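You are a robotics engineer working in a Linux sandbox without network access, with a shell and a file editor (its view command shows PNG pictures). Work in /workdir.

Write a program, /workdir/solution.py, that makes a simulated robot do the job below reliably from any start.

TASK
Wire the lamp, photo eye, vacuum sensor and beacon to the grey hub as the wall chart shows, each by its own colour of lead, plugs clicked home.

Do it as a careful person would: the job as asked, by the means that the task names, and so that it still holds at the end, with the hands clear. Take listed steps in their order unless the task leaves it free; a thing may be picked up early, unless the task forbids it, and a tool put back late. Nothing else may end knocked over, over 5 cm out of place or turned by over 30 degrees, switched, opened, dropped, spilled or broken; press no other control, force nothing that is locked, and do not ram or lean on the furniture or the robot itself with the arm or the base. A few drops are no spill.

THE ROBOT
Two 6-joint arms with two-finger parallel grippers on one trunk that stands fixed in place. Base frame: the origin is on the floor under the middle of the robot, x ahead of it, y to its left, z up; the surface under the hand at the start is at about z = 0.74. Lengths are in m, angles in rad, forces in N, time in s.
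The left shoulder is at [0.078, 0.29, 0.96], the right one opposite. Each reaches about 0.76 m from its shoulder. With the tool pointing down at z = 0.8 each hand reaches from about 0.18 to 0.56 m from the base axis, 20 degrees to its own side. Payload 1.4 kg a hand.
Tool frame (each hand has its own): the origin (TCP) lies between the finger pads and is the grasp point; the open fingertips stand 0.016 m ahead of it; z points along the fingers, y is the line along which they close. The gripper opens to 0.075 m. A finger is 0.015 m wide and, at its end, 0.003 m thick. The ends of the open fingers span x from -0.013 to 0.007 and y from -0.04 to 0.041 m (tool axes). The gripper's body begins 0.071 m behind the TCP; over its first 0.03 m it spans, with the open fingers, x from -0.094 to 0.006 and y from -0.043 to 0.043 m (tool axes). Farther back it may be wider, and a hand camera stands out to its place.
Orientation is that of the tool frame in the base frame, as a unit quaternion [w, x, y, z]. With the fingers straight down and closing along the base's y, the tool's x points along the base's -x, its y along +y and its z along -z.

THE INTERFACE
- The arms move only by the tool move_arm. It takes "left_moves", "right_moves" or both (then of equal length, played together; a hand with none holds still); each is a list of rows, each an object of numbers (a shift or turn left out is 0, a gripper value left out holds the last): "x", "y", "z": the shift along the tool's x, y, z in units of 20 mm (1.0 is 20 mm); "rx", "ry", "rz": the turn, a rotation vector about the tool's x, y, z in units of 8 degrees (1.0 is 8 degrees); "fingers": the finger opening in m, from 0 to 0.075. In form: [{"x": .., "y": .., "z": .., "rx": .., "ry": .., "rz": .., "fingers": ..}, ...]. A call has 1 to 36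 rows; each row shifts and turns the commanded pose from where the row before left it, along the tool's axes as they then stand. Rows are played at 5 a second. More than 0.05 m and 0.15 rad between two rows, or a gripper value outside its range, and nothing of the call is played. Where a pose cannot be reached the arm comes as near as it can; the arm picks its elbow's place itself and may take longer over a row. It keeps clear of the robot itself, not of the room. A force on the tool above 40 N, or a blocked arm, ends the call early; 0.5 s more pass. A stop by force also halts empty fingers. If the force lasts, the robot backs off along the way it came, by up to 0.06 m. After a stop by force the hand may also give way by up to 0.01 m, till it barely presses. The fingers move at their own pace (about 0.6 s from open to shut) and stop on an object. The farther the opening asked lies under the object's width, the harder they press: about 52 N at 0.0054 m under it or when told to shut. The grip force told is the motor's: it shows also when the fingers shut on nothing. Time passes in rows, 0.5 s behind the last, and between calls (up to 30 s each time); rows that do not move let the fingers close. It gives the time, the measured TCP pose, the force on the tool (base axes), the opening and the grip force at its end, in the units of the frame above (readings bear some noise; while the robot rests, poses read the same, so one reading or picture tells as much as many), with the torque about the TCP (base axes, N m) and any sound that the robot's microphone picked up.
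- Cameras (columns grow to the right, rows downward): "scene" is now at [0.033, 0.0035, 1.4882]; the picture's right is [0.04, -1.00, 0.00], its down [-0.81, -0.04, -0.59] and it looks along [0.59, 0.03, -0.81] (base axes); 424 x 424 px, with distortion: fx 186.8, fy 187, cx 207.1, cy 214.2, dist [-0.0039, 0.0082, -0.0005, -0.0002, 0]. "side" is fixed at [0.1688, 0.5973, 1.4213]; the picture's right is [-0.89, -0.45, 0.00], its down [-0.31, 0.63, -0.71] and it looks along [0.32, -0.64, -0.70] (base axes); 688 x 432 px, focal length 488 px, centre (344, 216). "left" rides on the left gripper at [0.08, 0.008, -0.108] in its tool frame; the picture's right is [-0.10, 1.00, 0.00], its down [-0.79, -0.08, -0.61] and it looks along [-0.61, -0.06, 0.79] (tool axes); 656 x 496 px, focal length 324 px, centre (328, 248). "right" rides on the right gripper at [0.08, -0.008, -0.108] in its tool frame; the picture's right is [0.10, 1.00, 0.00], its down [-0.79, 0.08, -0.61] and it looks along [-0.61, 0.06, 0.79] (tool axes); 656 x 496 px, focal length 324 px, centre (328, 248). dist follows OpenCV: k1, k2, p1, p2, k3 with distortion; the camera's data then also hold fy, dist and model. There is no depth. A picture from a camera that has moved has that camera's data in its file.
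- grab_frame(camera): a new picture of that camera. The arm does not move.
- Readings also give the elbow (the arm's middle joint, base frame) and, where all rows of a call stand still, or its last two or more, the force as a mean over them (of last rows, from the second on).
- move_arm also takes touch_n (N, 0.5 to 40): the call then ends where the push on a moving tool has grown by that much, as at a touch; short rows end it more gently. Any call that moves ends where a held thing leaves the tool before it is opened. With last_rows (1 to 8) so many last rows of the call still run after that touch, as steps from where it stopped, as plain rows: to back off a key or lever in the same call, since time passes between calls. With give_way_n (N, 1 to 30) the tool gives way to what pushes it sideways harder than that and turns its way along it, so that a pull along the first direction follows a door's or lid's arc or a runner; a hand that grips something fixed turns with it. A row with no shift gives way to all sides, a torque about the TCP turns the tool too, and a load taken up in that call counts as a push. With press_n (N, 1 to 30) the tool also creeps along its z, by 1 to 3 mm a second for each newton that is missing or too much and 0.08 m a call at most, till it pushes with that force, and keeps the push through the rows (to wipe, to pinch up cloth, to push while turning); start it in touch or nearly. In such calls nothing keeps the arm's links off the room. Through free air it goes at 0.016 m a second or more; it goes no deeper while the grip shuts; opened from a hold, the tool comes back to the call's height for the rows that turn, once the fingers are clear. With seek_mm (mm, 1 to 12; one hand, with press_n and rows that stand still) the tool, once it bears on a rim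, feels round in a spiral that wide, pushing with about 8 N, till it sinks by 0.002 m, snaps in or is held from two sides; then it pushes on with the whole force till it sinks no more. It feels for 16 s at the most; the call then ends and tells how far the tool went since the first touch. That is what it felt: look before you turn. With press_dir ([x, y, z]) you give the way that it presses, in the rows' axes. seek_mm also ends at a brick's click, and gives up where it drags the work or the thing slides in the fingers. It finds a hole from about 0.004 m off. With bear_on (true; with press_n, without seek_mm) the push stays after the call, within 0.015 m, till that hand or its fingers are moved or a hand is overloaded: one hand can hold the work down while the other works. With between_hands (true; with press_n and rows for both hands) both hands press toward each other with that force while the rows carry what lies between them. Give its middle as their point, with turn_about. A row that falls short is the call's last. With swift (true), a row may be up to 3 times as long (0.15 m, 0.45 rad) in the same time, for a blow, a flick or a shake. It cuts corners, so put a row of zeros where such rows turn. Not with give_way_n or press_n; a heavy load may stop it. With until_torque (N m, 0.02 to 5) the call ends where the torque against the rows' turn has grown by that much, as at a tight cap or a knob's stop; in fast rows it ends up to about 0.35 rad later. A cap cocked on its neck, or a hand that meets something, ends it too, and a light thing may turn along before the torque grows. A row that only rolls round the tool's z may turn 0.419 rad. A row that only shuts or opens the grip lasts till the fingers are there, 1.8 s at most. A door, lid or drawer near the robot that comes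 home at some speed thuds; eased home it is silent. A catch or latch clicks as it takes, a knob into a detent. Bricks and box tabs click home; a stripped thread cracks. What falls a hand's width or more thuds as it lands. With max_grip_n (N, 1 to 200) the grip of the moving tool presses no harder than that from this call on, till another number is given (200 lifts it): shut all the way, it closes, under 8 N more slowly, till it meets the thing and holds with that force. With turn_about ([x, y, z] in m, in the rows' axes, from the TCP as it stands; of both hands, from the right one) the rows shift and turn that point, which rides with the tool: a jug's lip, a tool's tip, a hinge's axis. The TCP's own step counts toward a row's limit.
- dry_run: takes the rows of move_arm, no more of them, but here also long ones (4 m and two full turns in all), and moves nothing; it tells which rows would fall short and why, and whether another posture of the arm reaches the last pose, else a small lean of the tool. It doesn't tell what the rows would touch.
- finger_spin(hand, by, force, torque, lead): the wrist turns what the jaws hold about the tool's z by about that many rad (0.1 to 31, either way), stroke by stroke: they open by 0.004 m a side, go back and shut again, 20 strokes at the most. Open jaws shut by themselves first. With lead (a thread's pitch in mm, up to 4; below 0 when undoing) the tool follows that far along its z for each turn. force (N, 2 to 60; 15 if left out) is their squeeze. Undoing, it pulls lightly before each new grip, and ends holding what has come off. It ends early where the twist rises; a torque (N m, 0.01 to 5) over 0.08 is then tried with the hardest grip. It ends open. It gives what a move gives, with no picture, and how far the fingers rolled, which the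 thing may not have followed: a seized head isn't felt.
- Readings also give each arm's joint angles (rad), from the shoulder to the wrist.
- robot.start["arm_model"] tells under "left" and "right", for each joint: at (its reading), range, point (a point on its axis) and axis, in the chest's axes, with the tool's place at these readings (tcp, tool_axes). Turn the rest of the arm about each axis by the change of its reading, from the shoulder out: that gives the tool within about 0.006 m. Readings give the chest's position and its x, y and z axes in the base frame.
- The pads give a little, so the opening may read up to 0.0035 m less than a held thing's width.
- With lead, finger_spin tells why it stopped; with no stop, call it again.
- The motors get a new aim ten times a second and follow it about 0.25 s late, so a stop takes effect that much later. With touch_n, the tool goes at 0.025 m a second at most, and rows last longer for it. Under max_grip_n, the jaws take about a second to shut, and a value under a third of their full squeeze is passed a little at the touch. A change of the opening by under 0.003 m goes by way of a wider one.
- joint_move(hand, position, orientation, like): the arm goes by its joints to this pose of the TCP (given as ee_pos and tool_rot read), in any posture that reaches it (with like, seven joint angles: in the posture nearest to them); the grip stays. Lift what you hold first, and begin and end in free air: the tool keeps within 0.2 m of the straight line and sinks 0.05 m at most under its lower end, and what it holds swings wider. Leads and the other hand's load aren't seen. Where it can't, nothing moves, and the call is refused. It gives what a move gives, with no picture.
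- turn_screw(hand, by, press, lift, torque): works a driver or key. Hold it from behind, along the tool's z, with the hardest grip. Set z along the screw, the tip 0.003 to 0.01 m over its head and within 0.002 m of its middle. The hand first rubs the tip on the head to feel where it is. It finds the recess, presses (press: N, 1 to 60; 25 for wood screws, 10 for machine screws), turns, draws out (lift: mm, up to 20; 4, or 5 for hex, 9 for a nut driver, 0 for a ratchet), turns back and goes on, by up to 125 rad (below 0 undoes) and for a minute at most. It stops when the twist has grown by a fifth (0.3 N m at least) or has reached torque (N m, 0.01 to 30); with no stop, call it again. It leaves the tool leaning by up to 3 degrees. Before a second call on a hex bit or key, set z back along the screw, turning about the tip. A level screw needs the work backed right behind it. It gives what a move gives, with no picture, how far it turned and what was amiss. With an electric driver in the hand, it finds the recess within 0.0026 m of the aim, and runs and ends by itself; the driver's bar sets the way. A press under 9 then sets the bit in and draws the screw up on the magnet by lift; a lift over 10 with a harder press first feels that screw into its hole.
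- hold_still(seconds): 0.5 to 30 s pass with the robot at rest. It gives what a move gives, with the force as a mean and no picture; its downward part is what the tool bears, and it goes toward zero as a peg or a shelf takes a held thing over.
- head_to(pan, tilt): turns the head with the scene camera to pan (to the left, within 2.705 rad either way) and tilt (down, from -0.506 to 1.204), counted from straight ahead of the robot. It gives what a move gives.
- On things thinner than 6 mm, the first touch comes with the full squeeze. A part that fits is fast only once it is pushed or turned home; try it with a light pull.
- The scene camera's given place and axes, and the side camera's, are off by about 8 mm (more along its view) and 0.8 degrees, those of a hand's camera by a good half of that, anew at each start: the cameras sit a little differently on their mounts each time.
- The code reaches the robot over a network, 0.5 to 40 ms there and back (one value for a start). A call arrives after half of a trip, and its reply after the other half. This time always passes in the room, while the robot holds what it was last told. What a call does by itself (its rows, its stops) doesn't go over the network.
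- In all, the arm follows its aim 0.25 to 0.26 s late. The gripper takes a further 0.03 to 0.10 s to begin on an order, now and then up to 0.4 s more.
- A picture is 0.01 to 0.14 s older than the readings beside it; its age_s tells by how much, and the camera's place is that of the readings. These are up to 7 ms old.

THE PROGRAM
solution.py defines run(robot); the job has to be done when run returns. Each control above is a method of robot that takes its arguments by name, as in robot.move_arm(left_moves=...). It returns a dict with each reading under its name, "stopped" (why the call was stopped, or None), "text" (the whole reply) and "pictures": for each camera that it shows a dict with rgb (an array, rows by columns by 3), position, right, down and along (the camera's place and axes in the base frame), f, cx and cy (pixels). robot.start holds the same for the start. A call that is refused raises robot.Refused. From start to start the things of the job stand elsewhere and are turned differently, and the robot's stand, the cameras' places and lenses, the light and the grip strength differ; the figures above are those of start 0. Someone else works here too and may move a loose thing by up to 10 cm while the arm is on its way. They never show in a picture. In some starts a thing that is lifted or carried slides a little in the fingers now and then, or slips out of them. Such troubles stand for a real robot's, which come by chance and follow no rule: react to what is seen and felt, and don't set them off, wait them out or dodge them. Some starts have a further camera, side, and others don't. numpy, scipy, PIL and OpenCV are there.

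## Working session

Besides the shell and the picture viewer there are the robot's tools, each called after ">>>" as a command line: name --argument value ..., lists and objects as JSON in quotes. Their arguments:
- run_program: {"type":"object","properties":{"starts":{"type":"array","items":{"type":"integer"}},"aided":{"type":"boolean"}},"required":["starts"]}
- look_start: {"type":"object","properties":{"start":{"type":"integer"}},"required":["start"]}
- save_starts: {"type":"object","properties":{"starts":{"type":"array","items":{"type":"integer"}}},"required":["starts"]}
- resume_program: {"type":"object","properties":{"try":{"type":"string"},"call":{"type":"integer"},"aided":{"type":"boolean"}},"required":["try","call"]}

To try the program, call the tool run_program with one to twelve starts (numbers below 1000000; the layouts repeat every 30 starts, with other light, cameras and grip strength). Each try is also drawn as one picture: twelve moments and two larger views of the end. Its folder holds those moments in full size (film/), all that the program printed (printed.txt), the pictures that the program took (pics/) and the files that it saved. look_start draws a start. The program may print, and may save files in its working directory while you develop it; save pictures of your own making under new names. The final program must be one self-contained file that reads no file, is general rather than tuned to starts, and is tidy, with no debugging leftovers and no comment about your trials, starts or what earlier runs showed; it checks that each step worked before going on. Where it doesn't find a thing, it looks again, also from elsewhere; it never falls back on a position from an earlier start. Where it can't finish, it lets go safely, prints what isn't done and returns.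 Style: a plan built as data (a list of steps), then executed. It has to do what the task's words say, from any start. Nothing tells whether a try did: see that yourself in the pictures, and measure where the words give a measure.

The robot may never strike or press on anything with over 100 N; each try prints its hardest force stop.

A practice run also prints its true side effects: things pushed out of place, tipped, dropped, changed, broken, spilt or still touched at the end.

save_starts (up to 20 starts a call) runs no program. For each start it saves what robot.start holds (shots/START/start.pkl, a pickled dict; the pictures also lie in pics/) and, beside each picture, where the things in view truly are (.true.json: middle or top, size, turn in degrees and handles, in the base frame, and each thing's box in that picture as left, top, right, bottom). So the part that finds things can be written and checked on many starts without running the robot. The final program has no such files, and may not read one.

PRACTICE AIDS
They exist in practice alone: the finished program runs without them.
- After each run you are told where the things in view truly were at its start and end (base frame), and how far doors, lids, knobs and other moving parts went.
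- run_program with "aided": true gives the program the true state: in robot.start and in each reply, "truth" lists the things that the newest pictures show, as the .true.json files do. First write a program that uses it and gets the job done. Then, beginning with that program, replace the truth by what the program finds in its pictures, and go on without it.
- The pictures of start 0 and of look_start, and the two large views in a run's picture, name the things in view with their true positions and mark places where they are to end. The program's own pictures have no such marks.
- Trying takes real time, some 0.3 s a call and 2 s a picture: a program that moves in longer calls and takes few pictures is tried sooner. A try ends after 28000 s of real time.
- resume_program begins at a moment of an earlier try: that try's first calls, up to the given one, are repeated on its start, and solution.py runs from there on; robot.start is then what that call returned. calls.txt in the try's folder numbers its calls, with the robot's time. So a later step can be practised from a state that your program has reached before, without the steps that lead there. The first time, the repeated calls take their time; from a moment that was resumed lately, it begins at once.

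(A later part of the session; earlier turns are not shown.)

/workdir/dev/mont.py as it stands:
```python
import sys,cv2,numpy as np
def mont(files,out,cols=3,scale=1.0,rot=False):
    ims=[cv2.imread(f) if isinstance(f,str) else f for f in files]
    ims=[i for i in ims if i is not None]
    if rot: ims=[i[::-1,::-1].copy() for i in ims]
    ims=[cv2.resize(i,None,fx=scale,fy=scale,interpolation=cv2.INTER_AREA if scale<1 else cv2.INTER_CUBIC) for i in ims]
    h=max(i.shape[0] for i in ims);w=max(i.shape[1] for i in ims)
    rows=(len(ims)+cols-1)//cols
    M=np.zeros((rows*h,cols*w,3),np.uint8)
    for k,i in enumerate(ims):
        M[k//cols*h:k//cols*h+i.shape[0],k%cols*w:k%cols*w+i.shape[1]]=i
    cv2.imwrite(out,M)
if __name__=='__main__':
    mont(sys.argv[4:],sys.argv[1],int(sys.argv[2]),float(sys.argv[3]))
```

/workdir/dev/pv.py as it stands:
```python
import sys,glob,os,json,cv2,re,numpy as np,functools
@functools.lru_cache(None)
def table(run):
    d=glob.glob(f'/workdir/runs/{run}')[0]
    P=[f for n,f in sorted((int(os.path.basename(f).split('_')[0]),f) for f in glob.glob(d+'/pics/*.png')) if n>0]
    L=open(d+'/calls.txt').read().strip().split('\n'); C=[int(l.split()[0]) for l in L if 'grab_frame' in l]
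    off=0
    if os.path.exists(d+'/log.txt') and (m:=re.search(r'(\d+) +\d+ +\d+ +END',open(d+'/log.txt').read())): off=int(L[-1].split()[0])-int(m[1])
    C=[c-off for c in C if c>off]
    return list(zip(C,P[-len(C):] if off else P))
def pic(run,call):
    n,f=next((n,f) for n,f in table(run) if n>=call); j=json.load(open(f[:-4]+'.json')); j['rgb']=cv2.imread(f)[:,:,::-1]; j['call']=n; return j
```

```bash
cd /workdir; cat src/b_vision.py; ls dev; cat dev/batch.sh dev/build.sh; cat dev/hook.py | head -120
```

```text
# ---------------------------------------------------------------- pictures

# Hue, its tolerance and the least saturation of each lead, on OpenCV's scales.
HUES = {"red": (2, 8, 115), "yellow": (24, 6, 145), "green": (66, 14, 75), "blue": (110, 8, 105)}
FINGER_OUTLINE = np.array([[7.9, 20.8, -49.6], [6.2, 7.1, -12.3], [5.6, 2.55, 16.25], [4.7, 0.1, 15.75],
                           [-5.5, 0.1, 15.9], [-17.8, 0.05, 1.8], [-43.7, 1.7, -27.4]]) / 1000
FINGER_ROOT = np.array([[6, 1, -12], [8, 24, -70], [8, 3, -70], [-80, 2, -50], [-80, 20, -70]]) / 1000
PLUG_PROFILE = np.array([[-0.035, 0.002], [-0.0231, 0.002], [-0.023, 0.0028], [-BODY_HALF - 1e-4, 0.0044],
                         [-BODY_HALF, BODY_RADIUS], [BODY_HALF, BODY_RADIUS]]).T
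# Outline samples: place along the plug, share of the way round to its limb, and rim (front 1, rear -1, none 0).
PLUG_SAMPLES = np.array(
    [(s, side, 0) for side in (1, -1) for s in np.r_[np.linspace(-0.009, 0.009, 7), np.linspace(-0.021, -0.014, 4)]]
    + [(rim * BODY_HALF, share, rim) for rim in (1, -1) for share in np.linspace(-0.85, 0.85, 11)]).T
CIRCLE = heading(np.arange(36) * np.pi / 18)
LYING_SPREADS = ([0.005, 0.005, 0.002], [0.3, 0.3, 0.03])


@dataclass
class Plug:
    colour: str
    centre: np.ndarray
    axis: np.ndarray

    def moved(self, p, R):
        return Plug(self.colour, p + R @ self.centre, R @ self.axis)

    def seen_from(self, p, R):
        return self.moved(-R.T @ p, R.T)


def nominal_mount(hand):
    side = SIDE[hand]
    axes = [[0.0975 * side, -0.7868, -0.6094], [0.9952, 0.0773 * side, 0.0597 * side], [0, -0.6124, 0.7906]]
    return np.array([0.0798, -0.008 * side, -0.108]), turn(rotvec(axes))


def picture_axes(picture):
    return turn(rotvec(np.transpose([picture["right"], picture["down"], picture["along"]])))


class View:
    """A hand camera's picture, with its place and axes; the grey gripper in it sets the white balance."""

    def __init__(self, picture, place, axes):
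        rgb = np.asarray(picture["rgb"], np.float32)
        grey = rgb[-len(rgb) // 9:, rgb.shape[1] // 3:-rgb.shape[1] // 3].mean((0, 1)) + 1
        self.rgb = np.ascontiguousarray(np.minimum(rgb * np.clip(grey.mean() / grey, 0.85, 1.2), 255), np.uint8)
        self.focal, self.middle = picture["f"], np.array([picture["cx"], picture["cy"]]) - 0.5
        self.place, self.axes = place, axes
        self.free = np.ones(self.rgb.shape[:2], np.uint8)
        self.tool = None
        r, g, b = np.moveaxis(self.rgb.astype(np.float32), 2, 0)
        self.shade = {"dark": -(r + g + b) / 3, "white": np.minimum(r, np.minimum(g, 1.2 * b)), "red": r - 1.25 * g,
                      "yellow": np.minimum(r, g) - 1.35 * b, "green": g - np.maximum(r, b), "blue": b - 1.1 * g}
        hsv = cv2.cvtColor(cv2.GaussianBlur(self.rgb, (0, 0), 0.8), cv2.COLOR_RGB2HSV)
        hue, saturation, value = np.moveaxis(hsv.astype(np.int16), 2, 0)
        self.mask = {}
        for colour, (middle, reach, least) in HUES.items():
            tint = saturation * ((abs((hue - middle + 90) % 180 - 90) < reach) & (value > 25))
            over_gleams = cv2.morphologyEx(np.uint8(tint > least), cv2.MORPH_CLOSE, np.ones((9, 9)))
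            self.mask[colour] = over_gleams & (tint > 0.6 * least)

    def project(self, points):
        local = (points - self.place) @ self.axes
        return local[..., :2] / np.maximum(local[..., 2:], 1e-3) * self.focal + self.middle

    def ray(self, pixels):
        flat = (pixels - self.middle) / self.focal
        return unit(np.concatenate([flat, np.ones_like(flat[..., :1])], -1) @ self.axes.T)

    def on_level(self, pixels, z):
        ray = self.ray(pixels)
        return self.place + ray * (z - self.place[2]) / np.minimum(ray[..., 2:], -1e-3)

    def scale(self, points):
        """Pixels to the metre at these points."""
        return self.focal / np.maximum((points - self.place) @ self.axes[:, 2], 1e-3)

    def shows(self, points):
        return sample(self.free, self.project(points), 0) > 0

    def hide(self, corners):
        hull = cv2.convexHull(np.round(self.project(corners)).astype(np.int32))
        cv2.fillConvexPoly(self.free, hull, 0)
        cv2.polylines(self.free, [hull], True, 0, 3)

    def hide_hand(self, p, R, width):
        self.tool = (p, R)
        tip = np.vstack([FINGER_OUTLINE[1:6], FINGER_ROOT[:1]])
        root = np.vstack([FINGER_OUTLINE[[0, 1, 5, 6]], FINGER_ROOT])
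        for part, side in itertools.product((tip, root), (1, -1)):
            self.hide(p + (part + [0, width / 2, 0]) * [1, side, 1] @ R.T)
        self.hide(p + np.transpose(grid([0.008, -0.09], [-0.052, 0.052], [-0.056, -0.1])) @ R.T)

    def normals(self, points, tangents):
        pixels = self.project(points)
        step = unit(self.project(points + 1e-4 * tangents) - pixels)
        return pixels, step[..., ::-1] * [-1, 1]


def sample(image, pixels, order=1):
    flat = pixels.reshape(-1, 2)
    return ndimage.map_coordinates(image, [flat[:, 1], flat[:, 0]], np.float32, order).reshape(pixels.shape[:-1])


def find_edges(image, pixels, normals, reach):
    """The steepest fall of the image along each normal, and its strength."""
    steps = np.arange(-reach - 1, reach + 1.01, 0.5)
    values = sample(image, pixels[:, None] + normals[:, None] * steps[:, None])
    fall = -ndimage.gaussian_filter1d(values, 1.6, axis=1, order=1, mode="nearest")
    best = fall[:, 1:-1].argmax(1) + 1
    before, peak, after = (fall[np.arange(len(best)), best + k] for k in (-1, 0, 1))
    shift = steps[best] + 0.5 * np.clip(0.5 * (before - after) / (before - 2 * peak + after - 1e-6), -1, 1)
    return pixels + normals * shift[:, None], peak * ((peak >= before) & (peak >= after))


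def refine(misfit, x, rounds):
    """Robust least squares; the last len(x) misfits are the prior."""
    for _ in range(rounds):
        r = misfit(x)
        J = np.stack([(misfit(x + step) - r) / 1e-6 for step in 1e-6 * np.eye(len(x))], 1)
        weights = np.r_[1 / (1 + r[:-len(x)] ** 2 / 4), np.ones(len(x))]
        x = x - np.linalg.solve(J.T @ (J * weights[:, None]), J.T @ (r * weights))
    return x


def finger_edges(width):
    points, tangents = [], []
    for side in (1, -1):
        corners = (FINGER_OUTLINE + [0, width / 2, 0]) * [1, side, 1]
        for a, b, count in zip(corners, corners[1:], (10, 8, 2, 5, 4, 8)):
            points += list(np.linspace(a, b, count + 2)[1:-1])
            tangents += [side * unit(b - a)] * count
    return np.array(points), np.array(tangents)


def fit_mount(hand, shots):
    """Where the camera sits on the hand, from pictures of the fingers, and the share of outline that fits."""
    place, axes = nominal_mount(hand)
    views = [(View(picture, place, axes), *finger_edges(width)) for picture, width in shots]
    x, spread = np.zeros(6), np.repeat([0.0045, 0.005], 3)

    def mount(x):
        for view, _, _ in views:
            view.place, view.axes = place + x[:3], turn(x[3:]) @ axes

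    def misfit(x):
        mount(x)
        return np.concatenate([dot(view.project(points) - edges, normals) * 10 / reach
                               for view, points, edges, normals in found] + [x / spread])

    for reach in (40, 25, 15, 8, 4, 3):
        mount(x)
        found = []
        for view, points, tangents in views:
            pixels, normals = view.normals(points, tangents)
            edges, strength = find_edges(view.shade["dark"], pixels, normals, reach)
            found.append((view, points, edges, normals * (strength > 2)[:, None]))
        x = refine(misfit, x, 4)
    rest = misfit(x)[:-6]
    return (place + x[:3], turn(x[3:]) @ axes), np.mean((abs(rest) < 2) & (rest != 0))


def ring_spots(view):
    """Pixels where a bright disc has a dark hole in its middle."""
    spots = []
    for level in range(60, 230, 12):
        bright = (view.shade["white"] > level).astype(np.uint8)
        contours, tree = cv2.findContours(bright, cv2.RETR_CCOMP, cv2.CHAIN_APPROX_NONE)
        for index, hole in enumerate(contours):
            parent = tree[0, index, 3]
            if parent < 0 or len(hole) < 8 or not 20 < len(contours[parent]) < 250:
                continue
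            middle, size, _ = cv2.fitEllipse(contours[parent])
            area = cv2.contourArea(contours[parent])
            if (abs(area - np.pi * size[0] * size[1] / 4) < 0.04 * area
                    and norm(hole[:, 0].mean(0) - middle) < 0.08 * max(size)
                    and 0.06 * area < cv2.contourArea(hole) < 0.4 * area
                    and all(norm(spot - middle) > 4 for spot in spots)):
                spots.append(np.array(middle))
    return np.reshape(spots, (-1, 2))


def find_ring(view, guess, span):
    """The middle of a socket's white ring within `span` of the guess, or None."""
    if view.shows(guess + RING_RADIUS * CIRCLE).mean() < 0.5 or unit(view.place - guess)[2] < 0.35:
        return None
    white = view.shade["white"]
    steps = np.arange(-span, span + 1e-4, 0.001)
    tries = guess + np.transpose(grid(steps, steps, [0]))
    inner, outer = (sample(white, view.project(tries[:, None] + (RING_RADIUS + d) * CIRCLE)) for d in (-0.001, 0.001))
    start = centre = tries[np.tanh(5 * (inner - outer) / (inner + outer + 10)).mean(1).argmax()]

    def misfit(x):
        return np.r_[4 * dot(view.project(x + RING_RADIUS * CIRCLE) - edges, normals)[good], (x - start) / 0.006]

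    for reach in (3, 2):
        pixels, normals = view.normals(centre + RING_RADIUS * CIRCLE, np.cross(UP, CIRCLE))
        edges, strength = find_edges(white, pixels, normals, reach)
        good = (strength > max(2, 0.3 * np.median(strength))) & (sample(view.free, edges, 0) > 0)
        centre = refine(misfit, centre, 3)
    if (abs(misfit(centre)[:-3]) < 2).sum() < 0.55 * len(CIRCLE) or norm(centre - start) > 0.07 * norm(view.place - start):
        return None
    return view.on_level(view.project(centre), guess[2])


def plug_outline(view, centre, axis):
    """Pixels on the outline of the coloured part of plugs, with their outward normals."""
    along, share, rim = PLUG_SAMPLES
    centre, axis = centre[..., None, :], axis[..., None, :]
    ahead = dot(view.place - centre, axis)
    toward = view.place - centre - axis * ahead[..., None]
    limb = np.arccos(BODY_RADIUS / np.maximum(norm(toward), BODY_RADIUS))
    angle = np.where((rim < 0) & (ahead < -BODY_HALF), np.pi + share * (np.pi - limb), share * limb)[..., None]
    radial = np.cos(angle) * unit(toward) + np.sin(angle) * np.cross(axis, unit(toward))
    points = centre + along[:, None] * axis + np.interp(along, *PLUG_PROFILE)[:, None] * radial
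    pixels, normals = view.normals(points, np.where(rim[:, None] == 0, axis, np.cross(axis, radial)))
    outward = view.project(points + 1e-4 * np.where(rim[:, None] == 0, radial, rim[:, None] * axis)) - pixels
    return pixels, normals * np.sign(dot(normals, outward))[..., None]


def plug_covers(view, centre, axis, pixels):
    depths = norm(centre - view.place) + np.linspace(-0.035, 0.035, 71)
    points = view.place - centre + view.ray(pixels)[:, None] * depths[:, None]
    along = points @ axis
    return (dot(points, points) - along ** 2 < np.interp(along, *PLUG_PROFILE, left=0, right=0) ** 2).any(1)


def plug_scores(view, colour, centres, axes, slack):
    """How much of each outline has the lead's colour just inside it and not just outside."""
    pixels, normals = plug_outline(view, centres, axes)
    step = normals * slack * view.scale(centres)[..., None, None]
    inside, outside = sample(view.mask[colour], pixels - step), sample(view.mask[colour], pixels + step)
    return np.where(sample(view.free, pixels - step, 0) > 0, inside - outside, 0.4).mean(-1)


def fit_plug(view, start, prior, frame, place_spread, axis_spread):
    """Fit the outline, from `start`, with the spreads of `prior` given along the frame's axes.

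    Gives the plug and the share of its visible outline that fits.
    """
    spread = np.r_[place_spread, axis_spread]

    def pose(x):
        return prior.centre + frame @ x[:3], unit(prior.axis + frame @ x[3:])

    def misfit(x):
        return np.r_[dot(plug_outline(view, *pose(x))[0] - edges, normals)[good] * 4 / reach, x / spread]

    x = np.r_[(start.centre - prior.centre) @ frame, (start.axis - prior.axis) @ frame]
    for reach in (5, 3, 2):
        pixels, normals = plug_outline(view, *pose(x))
        edges, strength = find_edges(view.shade[prior.colour], pixels, normals, reach)
        visible = ~plug_covers(view, *pose(x), pixels + 1.5 * normals) & (sample(view.free, pixels - normals, 0) > 0)
        good = visible & (strength > 1.0)
        x = refine(misfit, x, 2)
    return Plug(prior.colour, *pose(x)), (abs(misfit(x)[:-6]) < 2).sum() / max(visible.sum(), 16)


def track_plug(view, expected, reach, swing, place_spread, axis_spread):
    """Find a plug near where it is expected, turned about the vertical by up to `swing`, and tell how well it fits."""
    steps = np.arange(-reach, reach + 1e-4, 0.001)
    shifts = np.transpose(grid(steps, steps, [0])) @ view.axes.T
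    angles = np.arange(-swing, swing + 1e-4, 0.1)
    axes = turn(np.outer(angles, UP)) @ expected.axis
    scores = np.array([plug_scores(view, expected.colour, expected.centre + shifts, axis, 0.0013) for axis in axes])
    k, j = np.unravel_index(np.argmax(scores - 8 * norm(shifts) - 0.2 * abs(angles)[:, None]), scores.shape)
    guess = Plug(expected.colour, expected.centre + shifts[j], axes[k])
    plug, share = fit_plug(view, guess, expected, np.eye(3), place_spread, axis_spread)
    return plug, share * (scores[k, j] > 0.2 and scores[k, j] + share > 0.95)


def stands_at(view, colour, socket):
    body = socket + 0.003 * CIRCLE + np.linspace(0.016, 0.028, 5)[:, None, None] * UP
    return sample(view.mask[colour] & view.free, view.project(body)).mean() > 0.5


def thick_places(view, colour):
    """Places on the table in front of which this colour shows about as thick as a plug."""
    thickness = cv2.distanceTransform(view.mask[colour] & view.free, cv2.DIST_L2, 5)
    rows, columns = np.nonzero(thickness > 2.5)
    places = view.on_level(np.c_[columns, rows], TABLE + BODY_RADIUS)
    ratio = thickness[rows, columns] / (BODY_RADIUS * view.scale(places))
    return thinned(places[(ratio > 0.7) & (ratio < 2.2) & (unit(view.place - places)[:, 2] > 0.4)], 0.002)


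def find_lying(view, colour, seeds):
    """Plugs of one colour that lie flat on the table at some of these places."""
    if not len(seeds):
        return []
    scores = np.array([plug_scores(view, colour, seeds, axis, 0.0016) for axis in CIRCLE])
    best, plugs = scores.max(0), []
    while best.max() > 0.45:
        index = best.argmax()
        guesses = [Plug(colour, seeds[index], way * CIRCLE[scores[:, index].argmax()]) for way in (1, -1)]
        fits = [fit_plug(view, guess, guess, np.eye(3), *LYING_SPREADS) for guess in guesses]
        merits = [share + plug_scores(view, colour, plug.centre, plug.axis, 0.0016) for plug, share in fits]
        plug = fits[np.argmax(merits)][0]
        if max(merits) > 1.2 and all(norm(plug.centre - other.centre) > 0.011 for other in plugs):
            plugs.append(plug)
        best[norm(seeds - seeds[index]) < 0.011] = 0
    return plugs


def find_cable(view, colour):
    """Places on the table where a lead runs straight with nothing beside it, and its directions there."""
    mask = view.mask[colour] & view.free
    thickness = cv2.distanceTransform(mask, cv2.DIST_L2, 5)
    rows, columns = np.nonzero((thickness > 1) & (thickness >= cv2.dilate(thickness, None)))
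    places = thinned(view.on_level(np.c_[columns, rows], TABLE + 0.004), 0.008)
    places = places[unit(view.place - places)[:, 2] > 0.7]
    runs = places[:, None, None] + CIRCLE[:18, None] * np.linspace(-0.012, 0.012, 9)[:, None]
    depth = sample(thickness, view.project(runs)).min(-1)
    directions = CIRCLE[depth.argmax(1)]
    along, across = grid([-0.006, 0, 0.006], np.r_[-16:-5:2, 6:17:2] / 1000)
    flanks = places[:, None] + directions[:, None] * along[:, None] + np.cross(UP, directions)[:, None] * across[:, None]
    good = (depth.max(1) > 0.5) & (sample(sum(view.mask.values()), view.project(flanks), 0).mean(1) < 0.04)
    return places[good], directions[good]


def lettering(ink):
    """A word and its last letter, each cut to its bounds and blurred, as vectors of unit length."""
    _, parts, bounds, _ = cv2.connectedComponentsWithStats(np.uint8(ink > 0.55 * ink.max()), connectivity=4)
    left, _, width, height, area = bounds.T
    bold = (width > 5) & (area > 2.5 * height) & (area > 0.22 * width * height)
    letters = sorted(np.flatnonzero(bold & (height > 10) & (height < 0.85 * len(ink))), key=left.item)
    patterns = []
    for chosen in (letters, letters[-1:]):
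        x, y, across, down = cv2.boundingRect(np.uint8(np.isin(parts, chosen)))
        pattern = cv2.resize(np.float32(ink[y:y + down + 1, x:x + across + 1]), (96, 24), interpolation=cv2.INTER_AREA)
        patterns.append(cv2.GaussianBlur(pattern, (0, 0), 1.5).ravel() - pattern.mean())
    return unit(np.array(patterns))


def likeness(ink, word):
    """How much some writing looks like the word."""
    drawn = [cv2.putText(np.zeros((80, 400), np.uint8), word.upper(), (10, 60), font, 2, 255, 6)
             for font in (cv2.FONT_HERSHEY_SIMPLEX, cv2.FONT_HERSHEY_COMPLEX)]
    return np.mean([dot(lettering(pattern), lettering(ink)) for pattern in drawn])


def chart_labels(view, middle, colour):
    """The writing at the two ends of the wall chart's line of this colour, if all of it shows."""
    rise, left = np.mgrid[0.2:-0.2:-0.001, 0.3:-0.3:-0.001]
    wall = middle + np.stack([0 * left, left, rise], -1)
    tinted = np.uint8(sample(view.mask[colour], view.project(wall), 0))
    count, parts = cv2.connectedComponents(cv2.morphologyEx(tinted, cv2.MORPH_OPEN, np.ones((3, 21))))
    for line in (wall[parts == k] for k in range(1, count)):
        along = np.linalg.eigh(np.cov(line.T))[1][:, -1]
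        along, length = -along * np.sign(along[1]), np.ptp(line @ along)
        down = np.linspace(-0.11, 0.11, 38)[:, None, None] * np.cross([1, 0, 0], along)
        labels = [view.project(line.mean(0) + length * (down + np.arange(start, end, 0.006)[:, None] * along))
                  for start, end in ((-0.87, -0.53), (0.53, 1.29))]
        if 0.14 < length < 0.2 and abs(along[2]) < 0.15 and all(sample(view.free, label, 0).all() for label in labels):
            inks = [sample(view.shade["dark"], label) for label in labels]
            yield [np.maximum(ink - np.percentile(ink, 20), 0) for ink in inks]


def read_words(labels, words):
    """Tell which of the words each label is, from some pictures of each; None unless that is clear."""
    scores = [{word: np.mean([likeness(ink, word) for ink in inks]) for word in words} for inks in labels]
    readings = sorted((sum(map(dict.get, scores, order)), order) for order in itertools.permutations(words))
    return readings[-1][1] if readings[-1][0] > readings[-2][0] + 0.2 / min(map(len, labels)) else None
ba.py
ba0.pkl
ba1.pkl
ba13.pkl
base.py
batch.sh
bl.py
build.sh
c1.py
cams0.pkl
ch.py
cr.py
e.py
ed.py
em.py
em2.py
exp.py
f1.py
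fing.pkl
fing.py
g1.py
geo.py
h1.py
hk.py
ho.py
hook.py
kin.py
lay.py
lg.sh
lib.py
ls.py
lv.py
mkres.py
mont.py
names.py
o.py
o2.py
obs.py
obs0.pkl
obs1.pkl
obs13.pkl
ov.py
pb.py
prof.py
pv.py
resume.py
rod.py
rod1.py
rod2.py
rod3.py
rod4.py
rod5.py
rp.py
rs.py
s1.py
s2.py
s3.py
s4.py
s5.py
se.py
se2.py
se3.py
se4.py
se5.py
show.py
sm.py
smoke.py
sol.py
sp.py
st.py
st2.py
sy.py
t1.py
t2.py
t3.py
t4.py
t5.py
tru.py
tw1.py
tw2.py
twin.py
vis.py
vw.py
w1.py
w2.py
wb.py
wr.py
zoom.py
#!/bin/bash
cd /workdir; cat > /tmp/saved.py <<EOT
LAUNCH=$(date +%s)
_run2=run
def run(robot):
    L('clock',round(time.time()-LAUNCH))
    if not 3300<time.time()-LAUNCH<40000: _run2(robot)
EOT
dev/build.sh dev/hook.py /tmp/saved.py; python3 dev/names.py; date
#!/bin/bash
cd /workdir; cat src/[a-y]_*.py > dev/sol.py
if [ "$1" = final ]; then cp dev/sol.py solution.py; elif [ -n "$1" ]; then cat dev/sol.py "$@" > solution.py; fi


# ======== dev hooks
import sys, time, traceback, functools, pickle
np.set_printoptions(precision=4, suppress=True, linewidth=200)
sys.stdout=open('log.txt','w',buffering=1)
G={'truth':None,'n':0,'t':0,'t0':time.time(),'depth':0}
WR=open('wrench.txt','w',buffering=1)
def L(*a): print('%4d %5.0f %5.0f '%(G['n'],G['t'],time.time()-G['t0'])+'  '*G['depth'],*a)
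def mm(v): return np.round(np.asarray(v)*1000,1)
def fmt(a):
    if isinstance(a,Arm): return a.hand
    if isinstance(a,(str,dict)): return str(a)
    if isinstance(a,(float,np.floating)): return '%.3f'%a
    if isinstance(a,np.ndarray) and a.size<7: return str(a.round(3))
    return '.'
def trace(cls,name):
    f=getattr(cls,name)
    def g(self,*a,**k):
        L('>',name,*map(fmt,a)); G['depth']+=1
        try: return f(self,*a,**k)
        finally: G['depth']-=1
    setattr(cls,name,g)
for n in 'find_row calibrate pick put_down pass_over seat let_go connect search drag inspect read_chart recover press_again tidy swing_away'.split():
    if hasattr(Wiring,n): trace(Wiring,n)
def after(obj,name,cb):
    isd=isinstance(obj,dict); f=obj[name] if isd else getattr(obj,name)
    def g(*a,**k):
        r=f(*a,**k); cb(r,*a,**k); return r
    if isd: obj[name]=g
    else: setattr(obj,name,g)
def terr(plug):
    T=[t for t in G['truth'] or [] if t['name']==plug.colour+' plug']
    if not T: return ''
    c=plug.centre+0.003*plug.axis; t=min(T,key=lambda t:norm(c-t['centre']))
    return 'err %s tilt %.0f/%s'%(mm(c-t['centre']).round(),np.degrees(np.arccos(-plug.axis[2])),t.get('tilt'))
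def draw(view,plug,tag,ok=True):
    im=view.rgb.copy(); u=view.project(plug.centre).round().astype(int); o=np.clip(u-70,0,[656-140,496-140]); im=cv2.resize(im[o[1]:o[1]+140,o[0]:o[0]+140],None,fx=3,fy=3,interpolation=cv2.INTER_CUBIC)
    for a in list(plug_outline(view,plug.centre,plug.axis)[0])+[view.project(plug.centre+PIN_END*plug.axis)]: cv2.circle(im,tuple(np.round((a-o)*3+1).astype(int).tolist()),2,(255,255,255) if ok else (255,0,255),-1)
    cv2.putText(im,'%d %s'%(G['n'],tag),(4,16),0,.5,(255,255,255)); cv2.imwrite('d%04d_%s.jpg'%(G['n'],tag),im[:,:,::-1])
def cb_fit(r,view,start,prior,frame,ps,as_):
    if start is not prior or as_[0]<.2:
        G['fit']=r; draw(view,r[0],'fit',r[1]>.45); L('fit share %.2f'%r[1],'moved',mm(r[0].centre-prior.centre),terr(r[0]),'SLID' if start is prior else '')
        pickle.dump(('fit',G['n'],prior.__dict__,r[0].__dict__,r[1]),PK); PK.flush()
after(globals(),'fit_plug',cb_fit)
PK=open('views.pkl','wb')
def cb_look(v,a,learn=False): pickle.dump(('view',G['n'],a.hand,v.place,v.axes,v.tool,a.width,G['truth'],a.calibration.state,dict(a.bench.plugged)),PK); PK.flush()
after(Arm,'look',cb_look)
after(globals(),'fit_mount',lambda r,h,s:L('mount',mm(r[0][0]-nominal_mount(h)[0]),'share %.2f'%r[1]))
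after(Arm,'check_held',lambda r,arm,v:L('held',arm.hand,'a %.1f s %.1f off %.1f w %.1f'%(np.degrees(held_angle(arm.held)),1000*(PAD-arm.held.centre)@arm.held.axis,1000*np.cross(arm.held.axis,PAD-arm.held.centre)[1],arm.width*1000)))
def cb_ly(r,s,v):
    if G.get('col'): L('seen',''.join(p.colour[0] for p in r),*['%s yaw %.0f %s'%(p.centre.round(3),np.degrees(np.arctan2(p.axis[1],p.axis[0])),terr(p)) for p in r if p.colour==G['col']])
after(Bench,'note',cb_ly)
_hov=Wiring.hover
def hov(g): L('grasp',g.arm.hand,'cost %.1f s %.1f open %.0f a %.0f roll %.0f'%(g.cost,g.along*1000,g.opening*1000,np.degrees(g.angle),np.degrees(g.roll)),g.plug.centre.round(3)); _hov(g)
Wiring.hover=staticmethod(hov)
after(Wiring,'read_chart',lambda r,s:L('chart',s.bench.chart))
_adv=Wiring.advance
def adv(s,c,*a): G['col']=c; return _adv(s,c,*a)
Wiring.advance=adv
after(Arm,'exert',lambda r,a,f,p:L('exert','%.1f'%(0-f),'F',a.force.round(1),'pin',mm(a.pose[0]+a.pose[1]@p-min(a.bench.sockets.values(),key=lambda s:norm(s-a.pose[0]))),'tilt %.1f'%np.degrees(np.arccos(-(a.pose[1]@a.held.axis)[2]))))
after(Arm,'grip',lambda r,a,w:L('grip',a.hand,'w %.1f'%(a.width*1000),'F',a.force.round(1),'at',a.pose[0].round(3),'z',a.pose[1][:,2].round(2)) if w==0 else 0)
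_anc=Arm.anchor
def anc(a):
    if a.astray: lag=a.lag; p=a.reading()[0]; _anc(a); L('anchor',a.hand,'lag',mm(lag),'moved',mm(a.reading()[0]-p),'REFUSED' if a.astray else '')
Arm.anchor=anc
after(Arm,'rub',lambda r,a,p,R,x,c:L('rub','F',a.force.round(1),'pin',mm(a.pose[0]+a.pose[1]@c+PIN_LENGTH*UP-min(a.bench.sockets.values(),key=lambda s:norm(s-a.pose[0])))))
def cb_cal(r,s,h):
    c=s.bench.calibration; x=c.state[c.PART[h]]; L('cal',np.degrees(x[:6]).round(1),np.degrees(x[7:12]).round(2),mm(x[12:15]),np.degrees(x[15:]).round(2),'hub',s.bench.hub,[len(x[3])//2 for x in c.sightings])
after(Wiring,'calibrate',cb_cal)
def endaim(a,rows):
    p,R=a.aim
    for r in rows: p=p+R@np.array([r.get(c,0) for c in 'xyz'])*.02; R=R@turn(np.array([r.get('r'+c,0) for c in 'xyz'])*np.radians(8))
    return p,R
CAP=1200
_set=Arm.settle; FR=FRICTION.copy(); ST=open('settle.txt','w',buffering=1)
def settle(a,p,R,tol,way,slack,steps=6):
    n=G['n']; m0=p-a.pose[0]; _set(a,p,R,tol,way,slack,steps); m=p-a.pose[0]
    print(n,G['n']-n,tol*1000+(steps%6)*10,mm(norm(m0)),mm(norm(m-way*(m@way))),mm(m@way),file=ST)
Arm.settle=settle
class Spy:
    def __init__(s,r): s.r=r; s.start=r.start; s.Refused=r.Refused
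    def __getattr__(s,n):
        def f(**k):
            if G['n']>=CAP or time.time()-G['t0']>2700: raise KeyboardInterrupt
            r=getattr(s.r,n)(**k); G['n']+=1; G['t']=r.get('time',G['t'])
            if n=='grab_frame': G['truth']=r.get('truth')
            else:
                x=[l for l in r['text'].split('\n') if not l.startswith(('left_','right_','left joints','right joints','time','chest','head','stops so','hardest press'))]
                if x: L('TEXT',x)
                for a in G['job'].arms:
                    if a.hand+'_moves' in k: print(G['n'],SIDE[a.hand],*r[a.hand+'_joint angles'],*inverse(a.hand,*endaim(a,k[a.hand+'_moves'])).round(4),*r.get(a.hand+'_mean force',r[a.hand+'_force']),*r[a.hand+'_wrist_torque'],r[a.hand+'_width'],file=WR)
            return r
        return f
after(Wiring,'__init__',lambda r,s,robot:G.update(job=s))
_run=run
def run(robot):
    try: _run(Spy(robot))
    except BaseException: traceback.print_exc(file=sys.stdout)
    L('END',G['job'].missing(),G['job'].bench.plugged); cb_cal(0,G['job'],'left'); cb_cal(0,G['job'],'right'); L(mm(np.array(list(G['job'].bench.sockets.values()))-G['job'].bench.hub).T)
after(Wiring,'loops_on_robot',lambda r,s:L('on robot',*[(c,mm(p).round()) for c,p in r]))
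after(Arm,'draw',lambda r,a,pl,w=None:L('draw',mm(a.aim[0]-a.reading()[0]),a.hand,r,'of',len(pl),'at',a.pose[0].round(3),'x',a.pose[1][:,0].round(2),'F',a.force.round(1)))
_tw=Wiring.twist
def tw(a,x):
    L('> twist',a.hand,'%.0f'%np.degrees(x)); _tw(a,x); L('twisted F',a.force.round(1),'T',a.reply[a.hand+'_wrist_torque'],'lag',mm(a.lag))
Wiring.twist=staticmethod(tw)
def side():
    if 'side' in G['job'].arms[0].robot.start['pictures'] or G.get('side'):
        try: G['job'].arms[0].robot.grab_frame(camera='side')
        except Exception: pass
SIDEPICS=False
after(Wiring,'seat',lambda *a: SIDEPICS and side())
```

```bash
cd /workdir; ls; ls runs 2>/dev/null | tail -30; cat dev/sm.py dev/lg.sh dev/show.py dev/mkres.py dev/resume.py dev/ed.py; sed -n 292,299p src/d_arm.py
```

```text
__pycache__
dev
pics
runs
shots
solution.py
src
src_v1
src_v2
src_v3
src_v4
src_v5
src_v6
src_v7
src_v8
start0
036_start64
036_start71
036_start77
036_start91
037_start32
037_start33
037_start37
037_start45
037_start49
037_start51
037_start53
037_start56
037_start64
037_start71
037_start77
037_start91
038_start91
039_start91
040_start101
040_start107
040_start121
040_start151
040_start36
040_start40
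040_start42
040_start63
040_start67
040_start81
040_start88
040_start89
import sys,glob,re
# compact story of each run
AB={'pick':'P','pass_over':'H','seat':'S','put_down':'DOWN','drag':'DRAG','inspect':'I','press_again':'REPRESS','comb':'COMB','unhook':'UNHOOK','swing_away':'SWING','tidy':'T','twist':'tw'}
for d in sorted(sum((glob.glob('/workdir/runs/'+a) for a in sys.argv[1:]),[])):
    out=[];n=0
    for l in open(d+'/log.txt'):
        m=re.match(r'\s*(\d+)\s+(\d+)\s+(\d+)\s+(.*)',l)
        if not m and l.startswith(' '): continue
        if not m:
            t=l.strip().replace('; trying again','').replace('the ','');t=t.split('setback: ')[-1]
            out.append('!%s:[%s]'%(n,t[:44])); continue
        n,ts,tr,r=m.groups(); w=r.split()
        if w[0]=='>':
            if w[1]=='connect': out.append('\n  %s %s:'%(n,w[2]))
            elif w[1] in AB: out.append(AB[w[1]]+(w[2][0]+w[3][:3] if w[1]=='seat' else ''))
        elif w[0]=='grasp': out[-1]+=w[1][0]+w[9]+('' if w[5]=='17.5' else '/s'+w[5])
        elif w[0]=='exert' and w[1].startswith('-11'): out[-1]+='.'
        elif w[0]=='TEXT':
            if 'snap' in r: out[-1]+='*'
            x=[t for t in eval(r[5:]) if t!='heard: snap' and not t.startswith('stops so far')]
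            if x: out.append('<%s %s>'%(n,re.sub(' hand out of reach.*',' OOR',x[0])[:50]))
        elif w[0]=='END': out.append('\n  END %s calls %ss real %ss missing %s'%(n,ts,tr,r[4:r.index('{')]))
    print(d.split('/')[-1],'\n'.join(x[:520] for x in ' '.join(out).split('\n')))
#!/bin/bash
awk -v a=$2 -v b=$3 '$1+0>=a && $1+0<=b {$2="";$3="";print}' /workdir/runs/$1/log.txt | grep -v "stops so far\|exert 0.0\|> search\|> let_go\|> recover" | cut -c1-${4:-130}
import sys,glob,cv2,os
sys.path.insert(0,'/workdir/dev')
from mont import mont
# show.py RUN cols scale call...   (dNN = debug crop, fNN = film frame, sNN = saved side picture)
d=glob.glob(f'/workdir/runs/{sys.argv[1]}')[0]; ims=[]
from pv import table
C,P=zip(*table(sys.argv[1]))
for a in sys.argv[4:]:
    if a[0]=='d': f=next(f for f in sorted(glob.glob(d+'/d[0-9]*')) if int(os.path.basename(f)[1:5])>=int(a[1:])); t=''
    elif a[0]=='f': f=sorted(glob.glob(d+'/film/*'))[int(a[1:])]; t=os.path.basename(f)
    elif a[0] in 'sc': n,f=next((n,f) for n,f in zip(C,P) if n>=int(a[1:]) and {'s':'side','c':'scene'}[a[0]] in f); t='%d'%n
    else: n,f=next((n,f) for n,f in zip(C,P) if n>=int(a)); t='%d %s'%(n,f.split('_')[-1][:-4])
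    im=cv2.imread(f); cv2.putText(im,t,(5,22),0,.7,(255,0,255),2); ims.append(im)
mont(ims,'/tmp/m.png',int(sys.argv[2]),float(sys.argv[3]))
from vw import *
run,call=sys.argv[1],int(sys.argv[2]); R=[r for r in recs(run) if r[1]<=call]; M={}
for r in R:
    c=bench(r).calibration; car=r[5][1]@sol.turn(c.state[c.PART[r[2]]][15:]); M[r[2]]=((car.T@(r[3]-r[5][0])).tolist(),(car.T@r[4]).tolist())
open('/tmp/saved.py','w').write('\nSAVED=%r\n'%dict(state=R[-1][8].tolist(),mounts=M,plugged=R[-1][9])+'def PLAN(job): '+sys.argv[3]+'\n')


# ======== dev resume
def restore(robot):
    job=Wiring(robot); c=job.bench.calibration
    c.state=np.array(SAVED['state']); c.prior=c.state.copy(); c.spread=np.eye(len(c.state))*1e-7; c.prior_weight=np.linalg.inv(c.spread)
    c.mounts={h:(np.array(a),np.array(b)) for h,(a,b) in SAVED['mounts'].items()}
    q=inverse('left',np.array([.3,.1,.95]),FINGERS_DOWN); c.sightings=[('left',q,324,[4,5],c.predict('left',q,324)[0][4:6])]
    Arm.sighting_count=lambda s:10
    job.bench.plugged=dict(SAVED['plugged']); job.bench.chart={'red':('X2','lamp'),'yellow':('X1','eye'),'green':('X3','beacon'),'blue':('X4','vacuum')}
    return job
def _run(robot):
    job=restore(robot); PLAN(job)
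def sub(path,a,b,n=1):
    path='/workdir/'+path; s=open(path).read(); assert a in s,(path,a); open(path,'w').write(s.replace(a,b,n))
def between(path,a,b,new):
    path='/workdir/'+path; s=open(path).read(); i=s.index(a); j=s.index(b,i) if b else len(s); open(path,'w').write(s[:i]+new+s[j:])
        distance, lean, toward, roll = grid(distances, leans, np.arange(8) * np.pi / 4, np.arange(12) * np.pi / 6)
        level = turn([0, np.arcsin(-CLEAR_SIGHT[0]), 0]) @ FINGERS_DOWN
        R = turn(heading(toward) * lean[:, None]) @ turn(roll[:, None] * UP) @ level
        p = target - distance[:, None] * (R @ CLEAR_SIGHT) - R @ nominal_mount(self.hand)[0]
        q = self.joints_for(p, R)
        good = np.flatnonzero((self.margin(q) > 0.12) & ((lean > 0) | (toward == 0)))
        good = good[self.travel_gap(q[good], OPEN) > (0.025 if self.sighting_count() > 3 else 0.045)]
        if not len(good):
```

```bash
cd /workdir; python3 dev/sm.py 040_start40; dev/lg.sh 040_start40 150 330 | head -120; cd dev; python3 show.py 040_start40 3 0.7 f3 f5 f11
```

```text
040_start40 
  63 red: Pl90/s-6.0 DOWN Pr111 H SlX2.* Pr111 !134:[right hand is held back] Pr111/s14.5 !149:[right hand is held back] Pl-70/s-6.0 DOWN Pr111 H Sllam...... !267:[plug does not click home in lamp] DOWN P DRAG !282:[red lead offers no hold] Pl-90/s3.0 !288:[red plug is no longer where it was] P <311 the right forearm leant on something, up to 11 N> <313 the right forearm leant on something, up to 5 N> DRAG !316:[red lead offers no hold] P DRAG !326:[red lead offers no hold] P DRAG !334:[red lead offers no hold] P D
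  368 yellow: Pr-90 !377:[right hand is held back] Pr-90/s3.0 DOWN Pr-90 H SlX1.* Pl-70/s-6.0 DOWN P !478:[yellow plug is no longer where it was] Pr111/s14.5 H Sleye.* 
  525 blue: Pl-105 H SrX4.* Pl-55/s-6.0 Slvac.* 
  613 green: Pl-105 H Srbea.* Pl-90 H SrX3.* T I 
  724 red: P DRAG !737:[red lead offers no hold] P DRAG !749:[red lead offers no hold] P DRAG !757:[red lead offers no hold] P DRAG !765:[red lead offers no hold] P DRAG !775:[red lead offers no hold] P DRAG !785:[red lead offers no hold] P <788 the right forearm leant on something, up to 11 N> DRAG !799:[red lead offers no hold] P DRAG !807:[red lead offers no hold] P DRAG !815:[red lead offers no hold] T I 
  820 red: P DRAG !829:[red lead offers no hold] P DRAG !837:[red lead offers no hold] P DRAG !845:[red lead offers no hold] P DRAG !853:[red lead offers no hold] P DRAG !865:[red lead offers no hold] P DRAG !877:[red lead offers no hold] P DRAG !886:[red lead offers no hold] P DRAG !894:[red lead offers no hold] P DRAG !902:[red lead offers no hold] T I !902:[not done: red lead is not plugged into lamp] 
  END 909 calls 1242s real 1138s missing [('red', 'lamp')] 
157   > pick red {'lamp': 0.8}
159   seen ryygbb [0.48 0.052 0.748] yaw -122
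159   grasp left cost 6.9 s -6.0 open 27 a -70 roll 0 [0.48 0.052 0.748]
163   fit share 1.00 moved [-6.4 -4.3 -1.3]
168   grip left w 12.6 F [-1.6 1. 0.4] at [0.48 0.055 0.758] z [-0.18 -0.29 -0.94]
170   fit share 1.00 moved [ 0.2 0.4 -0.4]
170   held left a -69.2 s -5.8 off -1.9 w 12.6
170   > put_down left {'lamp': 0.8}
175   > pick red {'lamp': 0.8}
177   seen r [ 0.508 -0.049 0.746] yaw -100
180   fit share 1.00 moved [-0.5 0.4 0.7]
180   grasp right cost 2.3 s 17.5 open 21 a 111 roll 0 [ 0.508 -0.049 0.746]
183   fit share 0.88 moved [ 1. -0.3 -1.4]
188   grip right w 13.1 F [-2.4 -1.1 1.4] at [ 0.505 -0.069 0.756] z [ 0.07 0.36 -0.93]
190   fit share 0.50 moved [-0.3 0.4 1.8]
190   fit share 0.56 moved [-0.7 -0.8 -0.3] SLID
190   held right a 111.8 s 16.5 off 2.5 w 13.1
190   > pass_over right [ 0.27 0.594 1.388 0.643 0.966 -1.141] -0.003 0.000 [ 1. -0. 0.]
192   fit share 0.56 moved [-0.9 0. 2.1]
192   fit share 0.62 moved [-0.2 -0.6 -1.9] SLID
192   held right a 111.8 s 17.2 off 0.3 w 13.1
196   fit share 0.76 moved [-1. 2.4 -1.2]
198   fit share 0.00 moved [0. 0. 0.]
200   fit share 0.80 moved [-11.2 6. -16.1]
205   grip left w 12.6 F [-1.4 1.5 -0.2] at [ 0.537 -0.062 0.904] z [-0.01 -0.94 -0.35]
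208   > seat left lamp .
212   fit share 0.24 moved [-0.5 -0.1 0.8]
212   fit share 0.56 moved [ 1.2 0.6 -1.9] SLID
212   held left a 0.2 s -3.0 off -0.5 w 12.6
214   fit share 0.11 moved [-2. 0.2 1. ]
214   fit share 0.56 moved [ 1.1 0.6 -1.9] SLID
214   held left a 0.2 s -3.0 off -0.5 w 12.6
218   exert -11.0 F [-0. 0.2 10.8] pin [-0.3 0.1 5.1] tilt 0.3
219   exert -20.0 F [ 0. 0.2 19.2] pin [-0.7 -0.4 3.4] tilt 0.3
220   exert -27.0 F [ 0.8 0.5 26.1] pin [-3.2 -1.5 1. ] tilt 0.8
223   rub F [-2.3 -1. 3.3] pin [-0.6 -0.7 5.8]
224   exert -11.0 F [ 0.7 0.1 11.4] pin [-0.5 -1. 4.7] tilt 1.0
225   exert -20.0 F [-0.3 0.2 19.4] pin [-0.8 -1.4 3.1] tilt 1.0
226   exert -27.0 F [-0.2 0.4 25.3] pin [-3. -1.8 0.8] tilt 0.9
229   anchor left lag 9.6 moved [ 0.3 0.1 -0.6]
232   fit share 0.25 moved [ 0.5 -0.4 2.8]
232   fit share 0.56 moved [ 1.2 0.5 -1.7] SLID
232   held left a 0.2 s -3.0 off -0.5 w 12.6
237   exert -11.0 F [ 1.4 0.6 10.7] pin [1.4 0.4 4.9] tilt 0.3
238   exert -20.0 F [ 0.9 0.3 19.2] pin [1.1 0.2 3.1] tilt 0.2
239   exert -27.0 F [-0.4 -0. 26. ] pin [-0.7 -0.3 0.7] tilt 0.2
242   rub F [-2.4 0.6 3.6] pin [ 1.3 -0.5 5.8]
243   exert -11.0 F [-0.4 0.1 9.1] pin [ 1.1 -0.5 4.7] tilt 0.9
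244   exert -20.0 F [-0.4 -0. 18.3] pin [ 1. -0.5 2.7] tilt 0.9
245   exert -27.0 F [-0.5 0.4 26. ] pin [-1.5 -0.8 0.4] tilt 0.8
248   anchor left lag 9.8 moved [1.8 0.7 0.2]
251   fit share 0.19 moved [0.3 0.2 0.3]
251   fit share 0.56 moved [ 1.3 0.5 -1.6] SLID
251   held left a 0.2 s -3.0 off -0.5 w 12.6
256   exert -11.0 F [ 0.3 0.3 10.6] pin [ 3.4 -1.2 4.7] tilt 0.2
257   exert -20.0 F [ 0.4 0.6 19. ] pin [ 2.9 -1.2 3.2] tilt 0.2
258   exert -27.0 F [-0.6 0.2 25.7] pin [ 1.1 -1.7 0.9] tilt 0.7
261   rub F [-1.6 -0.5 4. ] pin [ 2.5 -1.5 5.3]
262   exert -11.0 F [-1.3 -0.3 9.7] pin [ 2.6 -1. 4.5] tilt 1.1
263   exert -20.0 F [-1.3 -0.4 18.2] pin [ 2.4 -1.1 2.7] tilt 1.1
264   exert -27.0 F [-0.7 -0.1 25.6] pin [ 0.8 -1. 0.8] tilt 1.1
267   anchor left lag 10.7 moved [ 0.1 0.2 -0.8]
268   > put_down left {'lamp': 0.8}
273   > pick red {'lamp': 0.8}
276   seen yybb
278   seen
280   seen bb
280   > drag red
282   seen yb
282   > pick red {'lamp': 0.8}
284   seen ry [0.503 0.306 0.745] yaw 108
284   grasp left cost 4.8 s 3.0 open 27 a -90 roll 0 [0.503 0.306 0.745]
288   fit share 0.00 moved [0. 0. 0.]
290   > pick red {'lamp': 0.8}
292   seen gg
294   seen gg
296   seen gg
298   seen gg
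301   seen ybb
303   seen
305   seen bb
307   seen
309   seen
311   TEXT ['the right forearm leant on something, up to 11 N']
312   seen
313   TEXT ['the right forearm leant on something, up to 5 N']
314   seen
314   > drag red
316   seen
316   > pick red {'lamp': 0.8}
318   seen
320   seen
322   seen
324   seen
324   > drag red
326   seen
326   > pick red {'lamp': 0.8}
328   seen
330   seen
```

View /tmp/m.png

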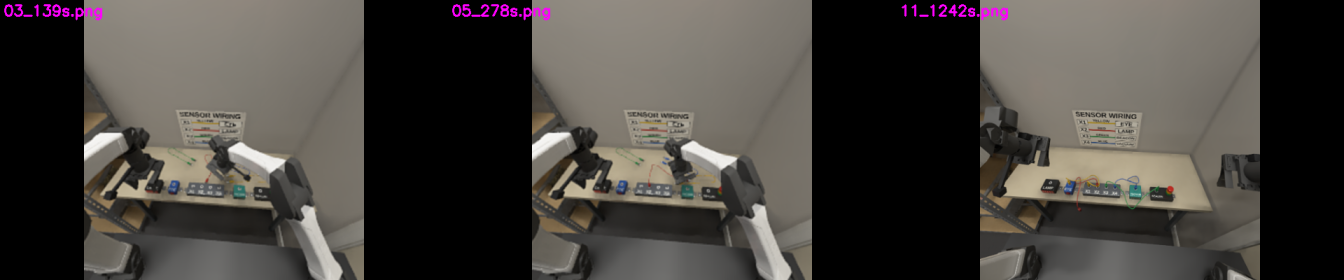

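```bash
cd /workdir/dev; python3 show.py 040_start40 3 0.6 276 282 284 288 303 307; ls ../runs/040_start40 | grep -v "^d0"; ls ../runs/040_start40/film
```

```text
calls.txt
film
film.png
log.txt
pics
printed.txt
settle.txt
solution.py
views.pkl
wrench.txt
00_0s.png
01_46s.png
02_97s.png
03_139s.png
04_196s.png
05_278s.png
06_444s.png
07_611s.png
08_758s.png
09_889s.png
10_1095s.png
11_1242s.png
```

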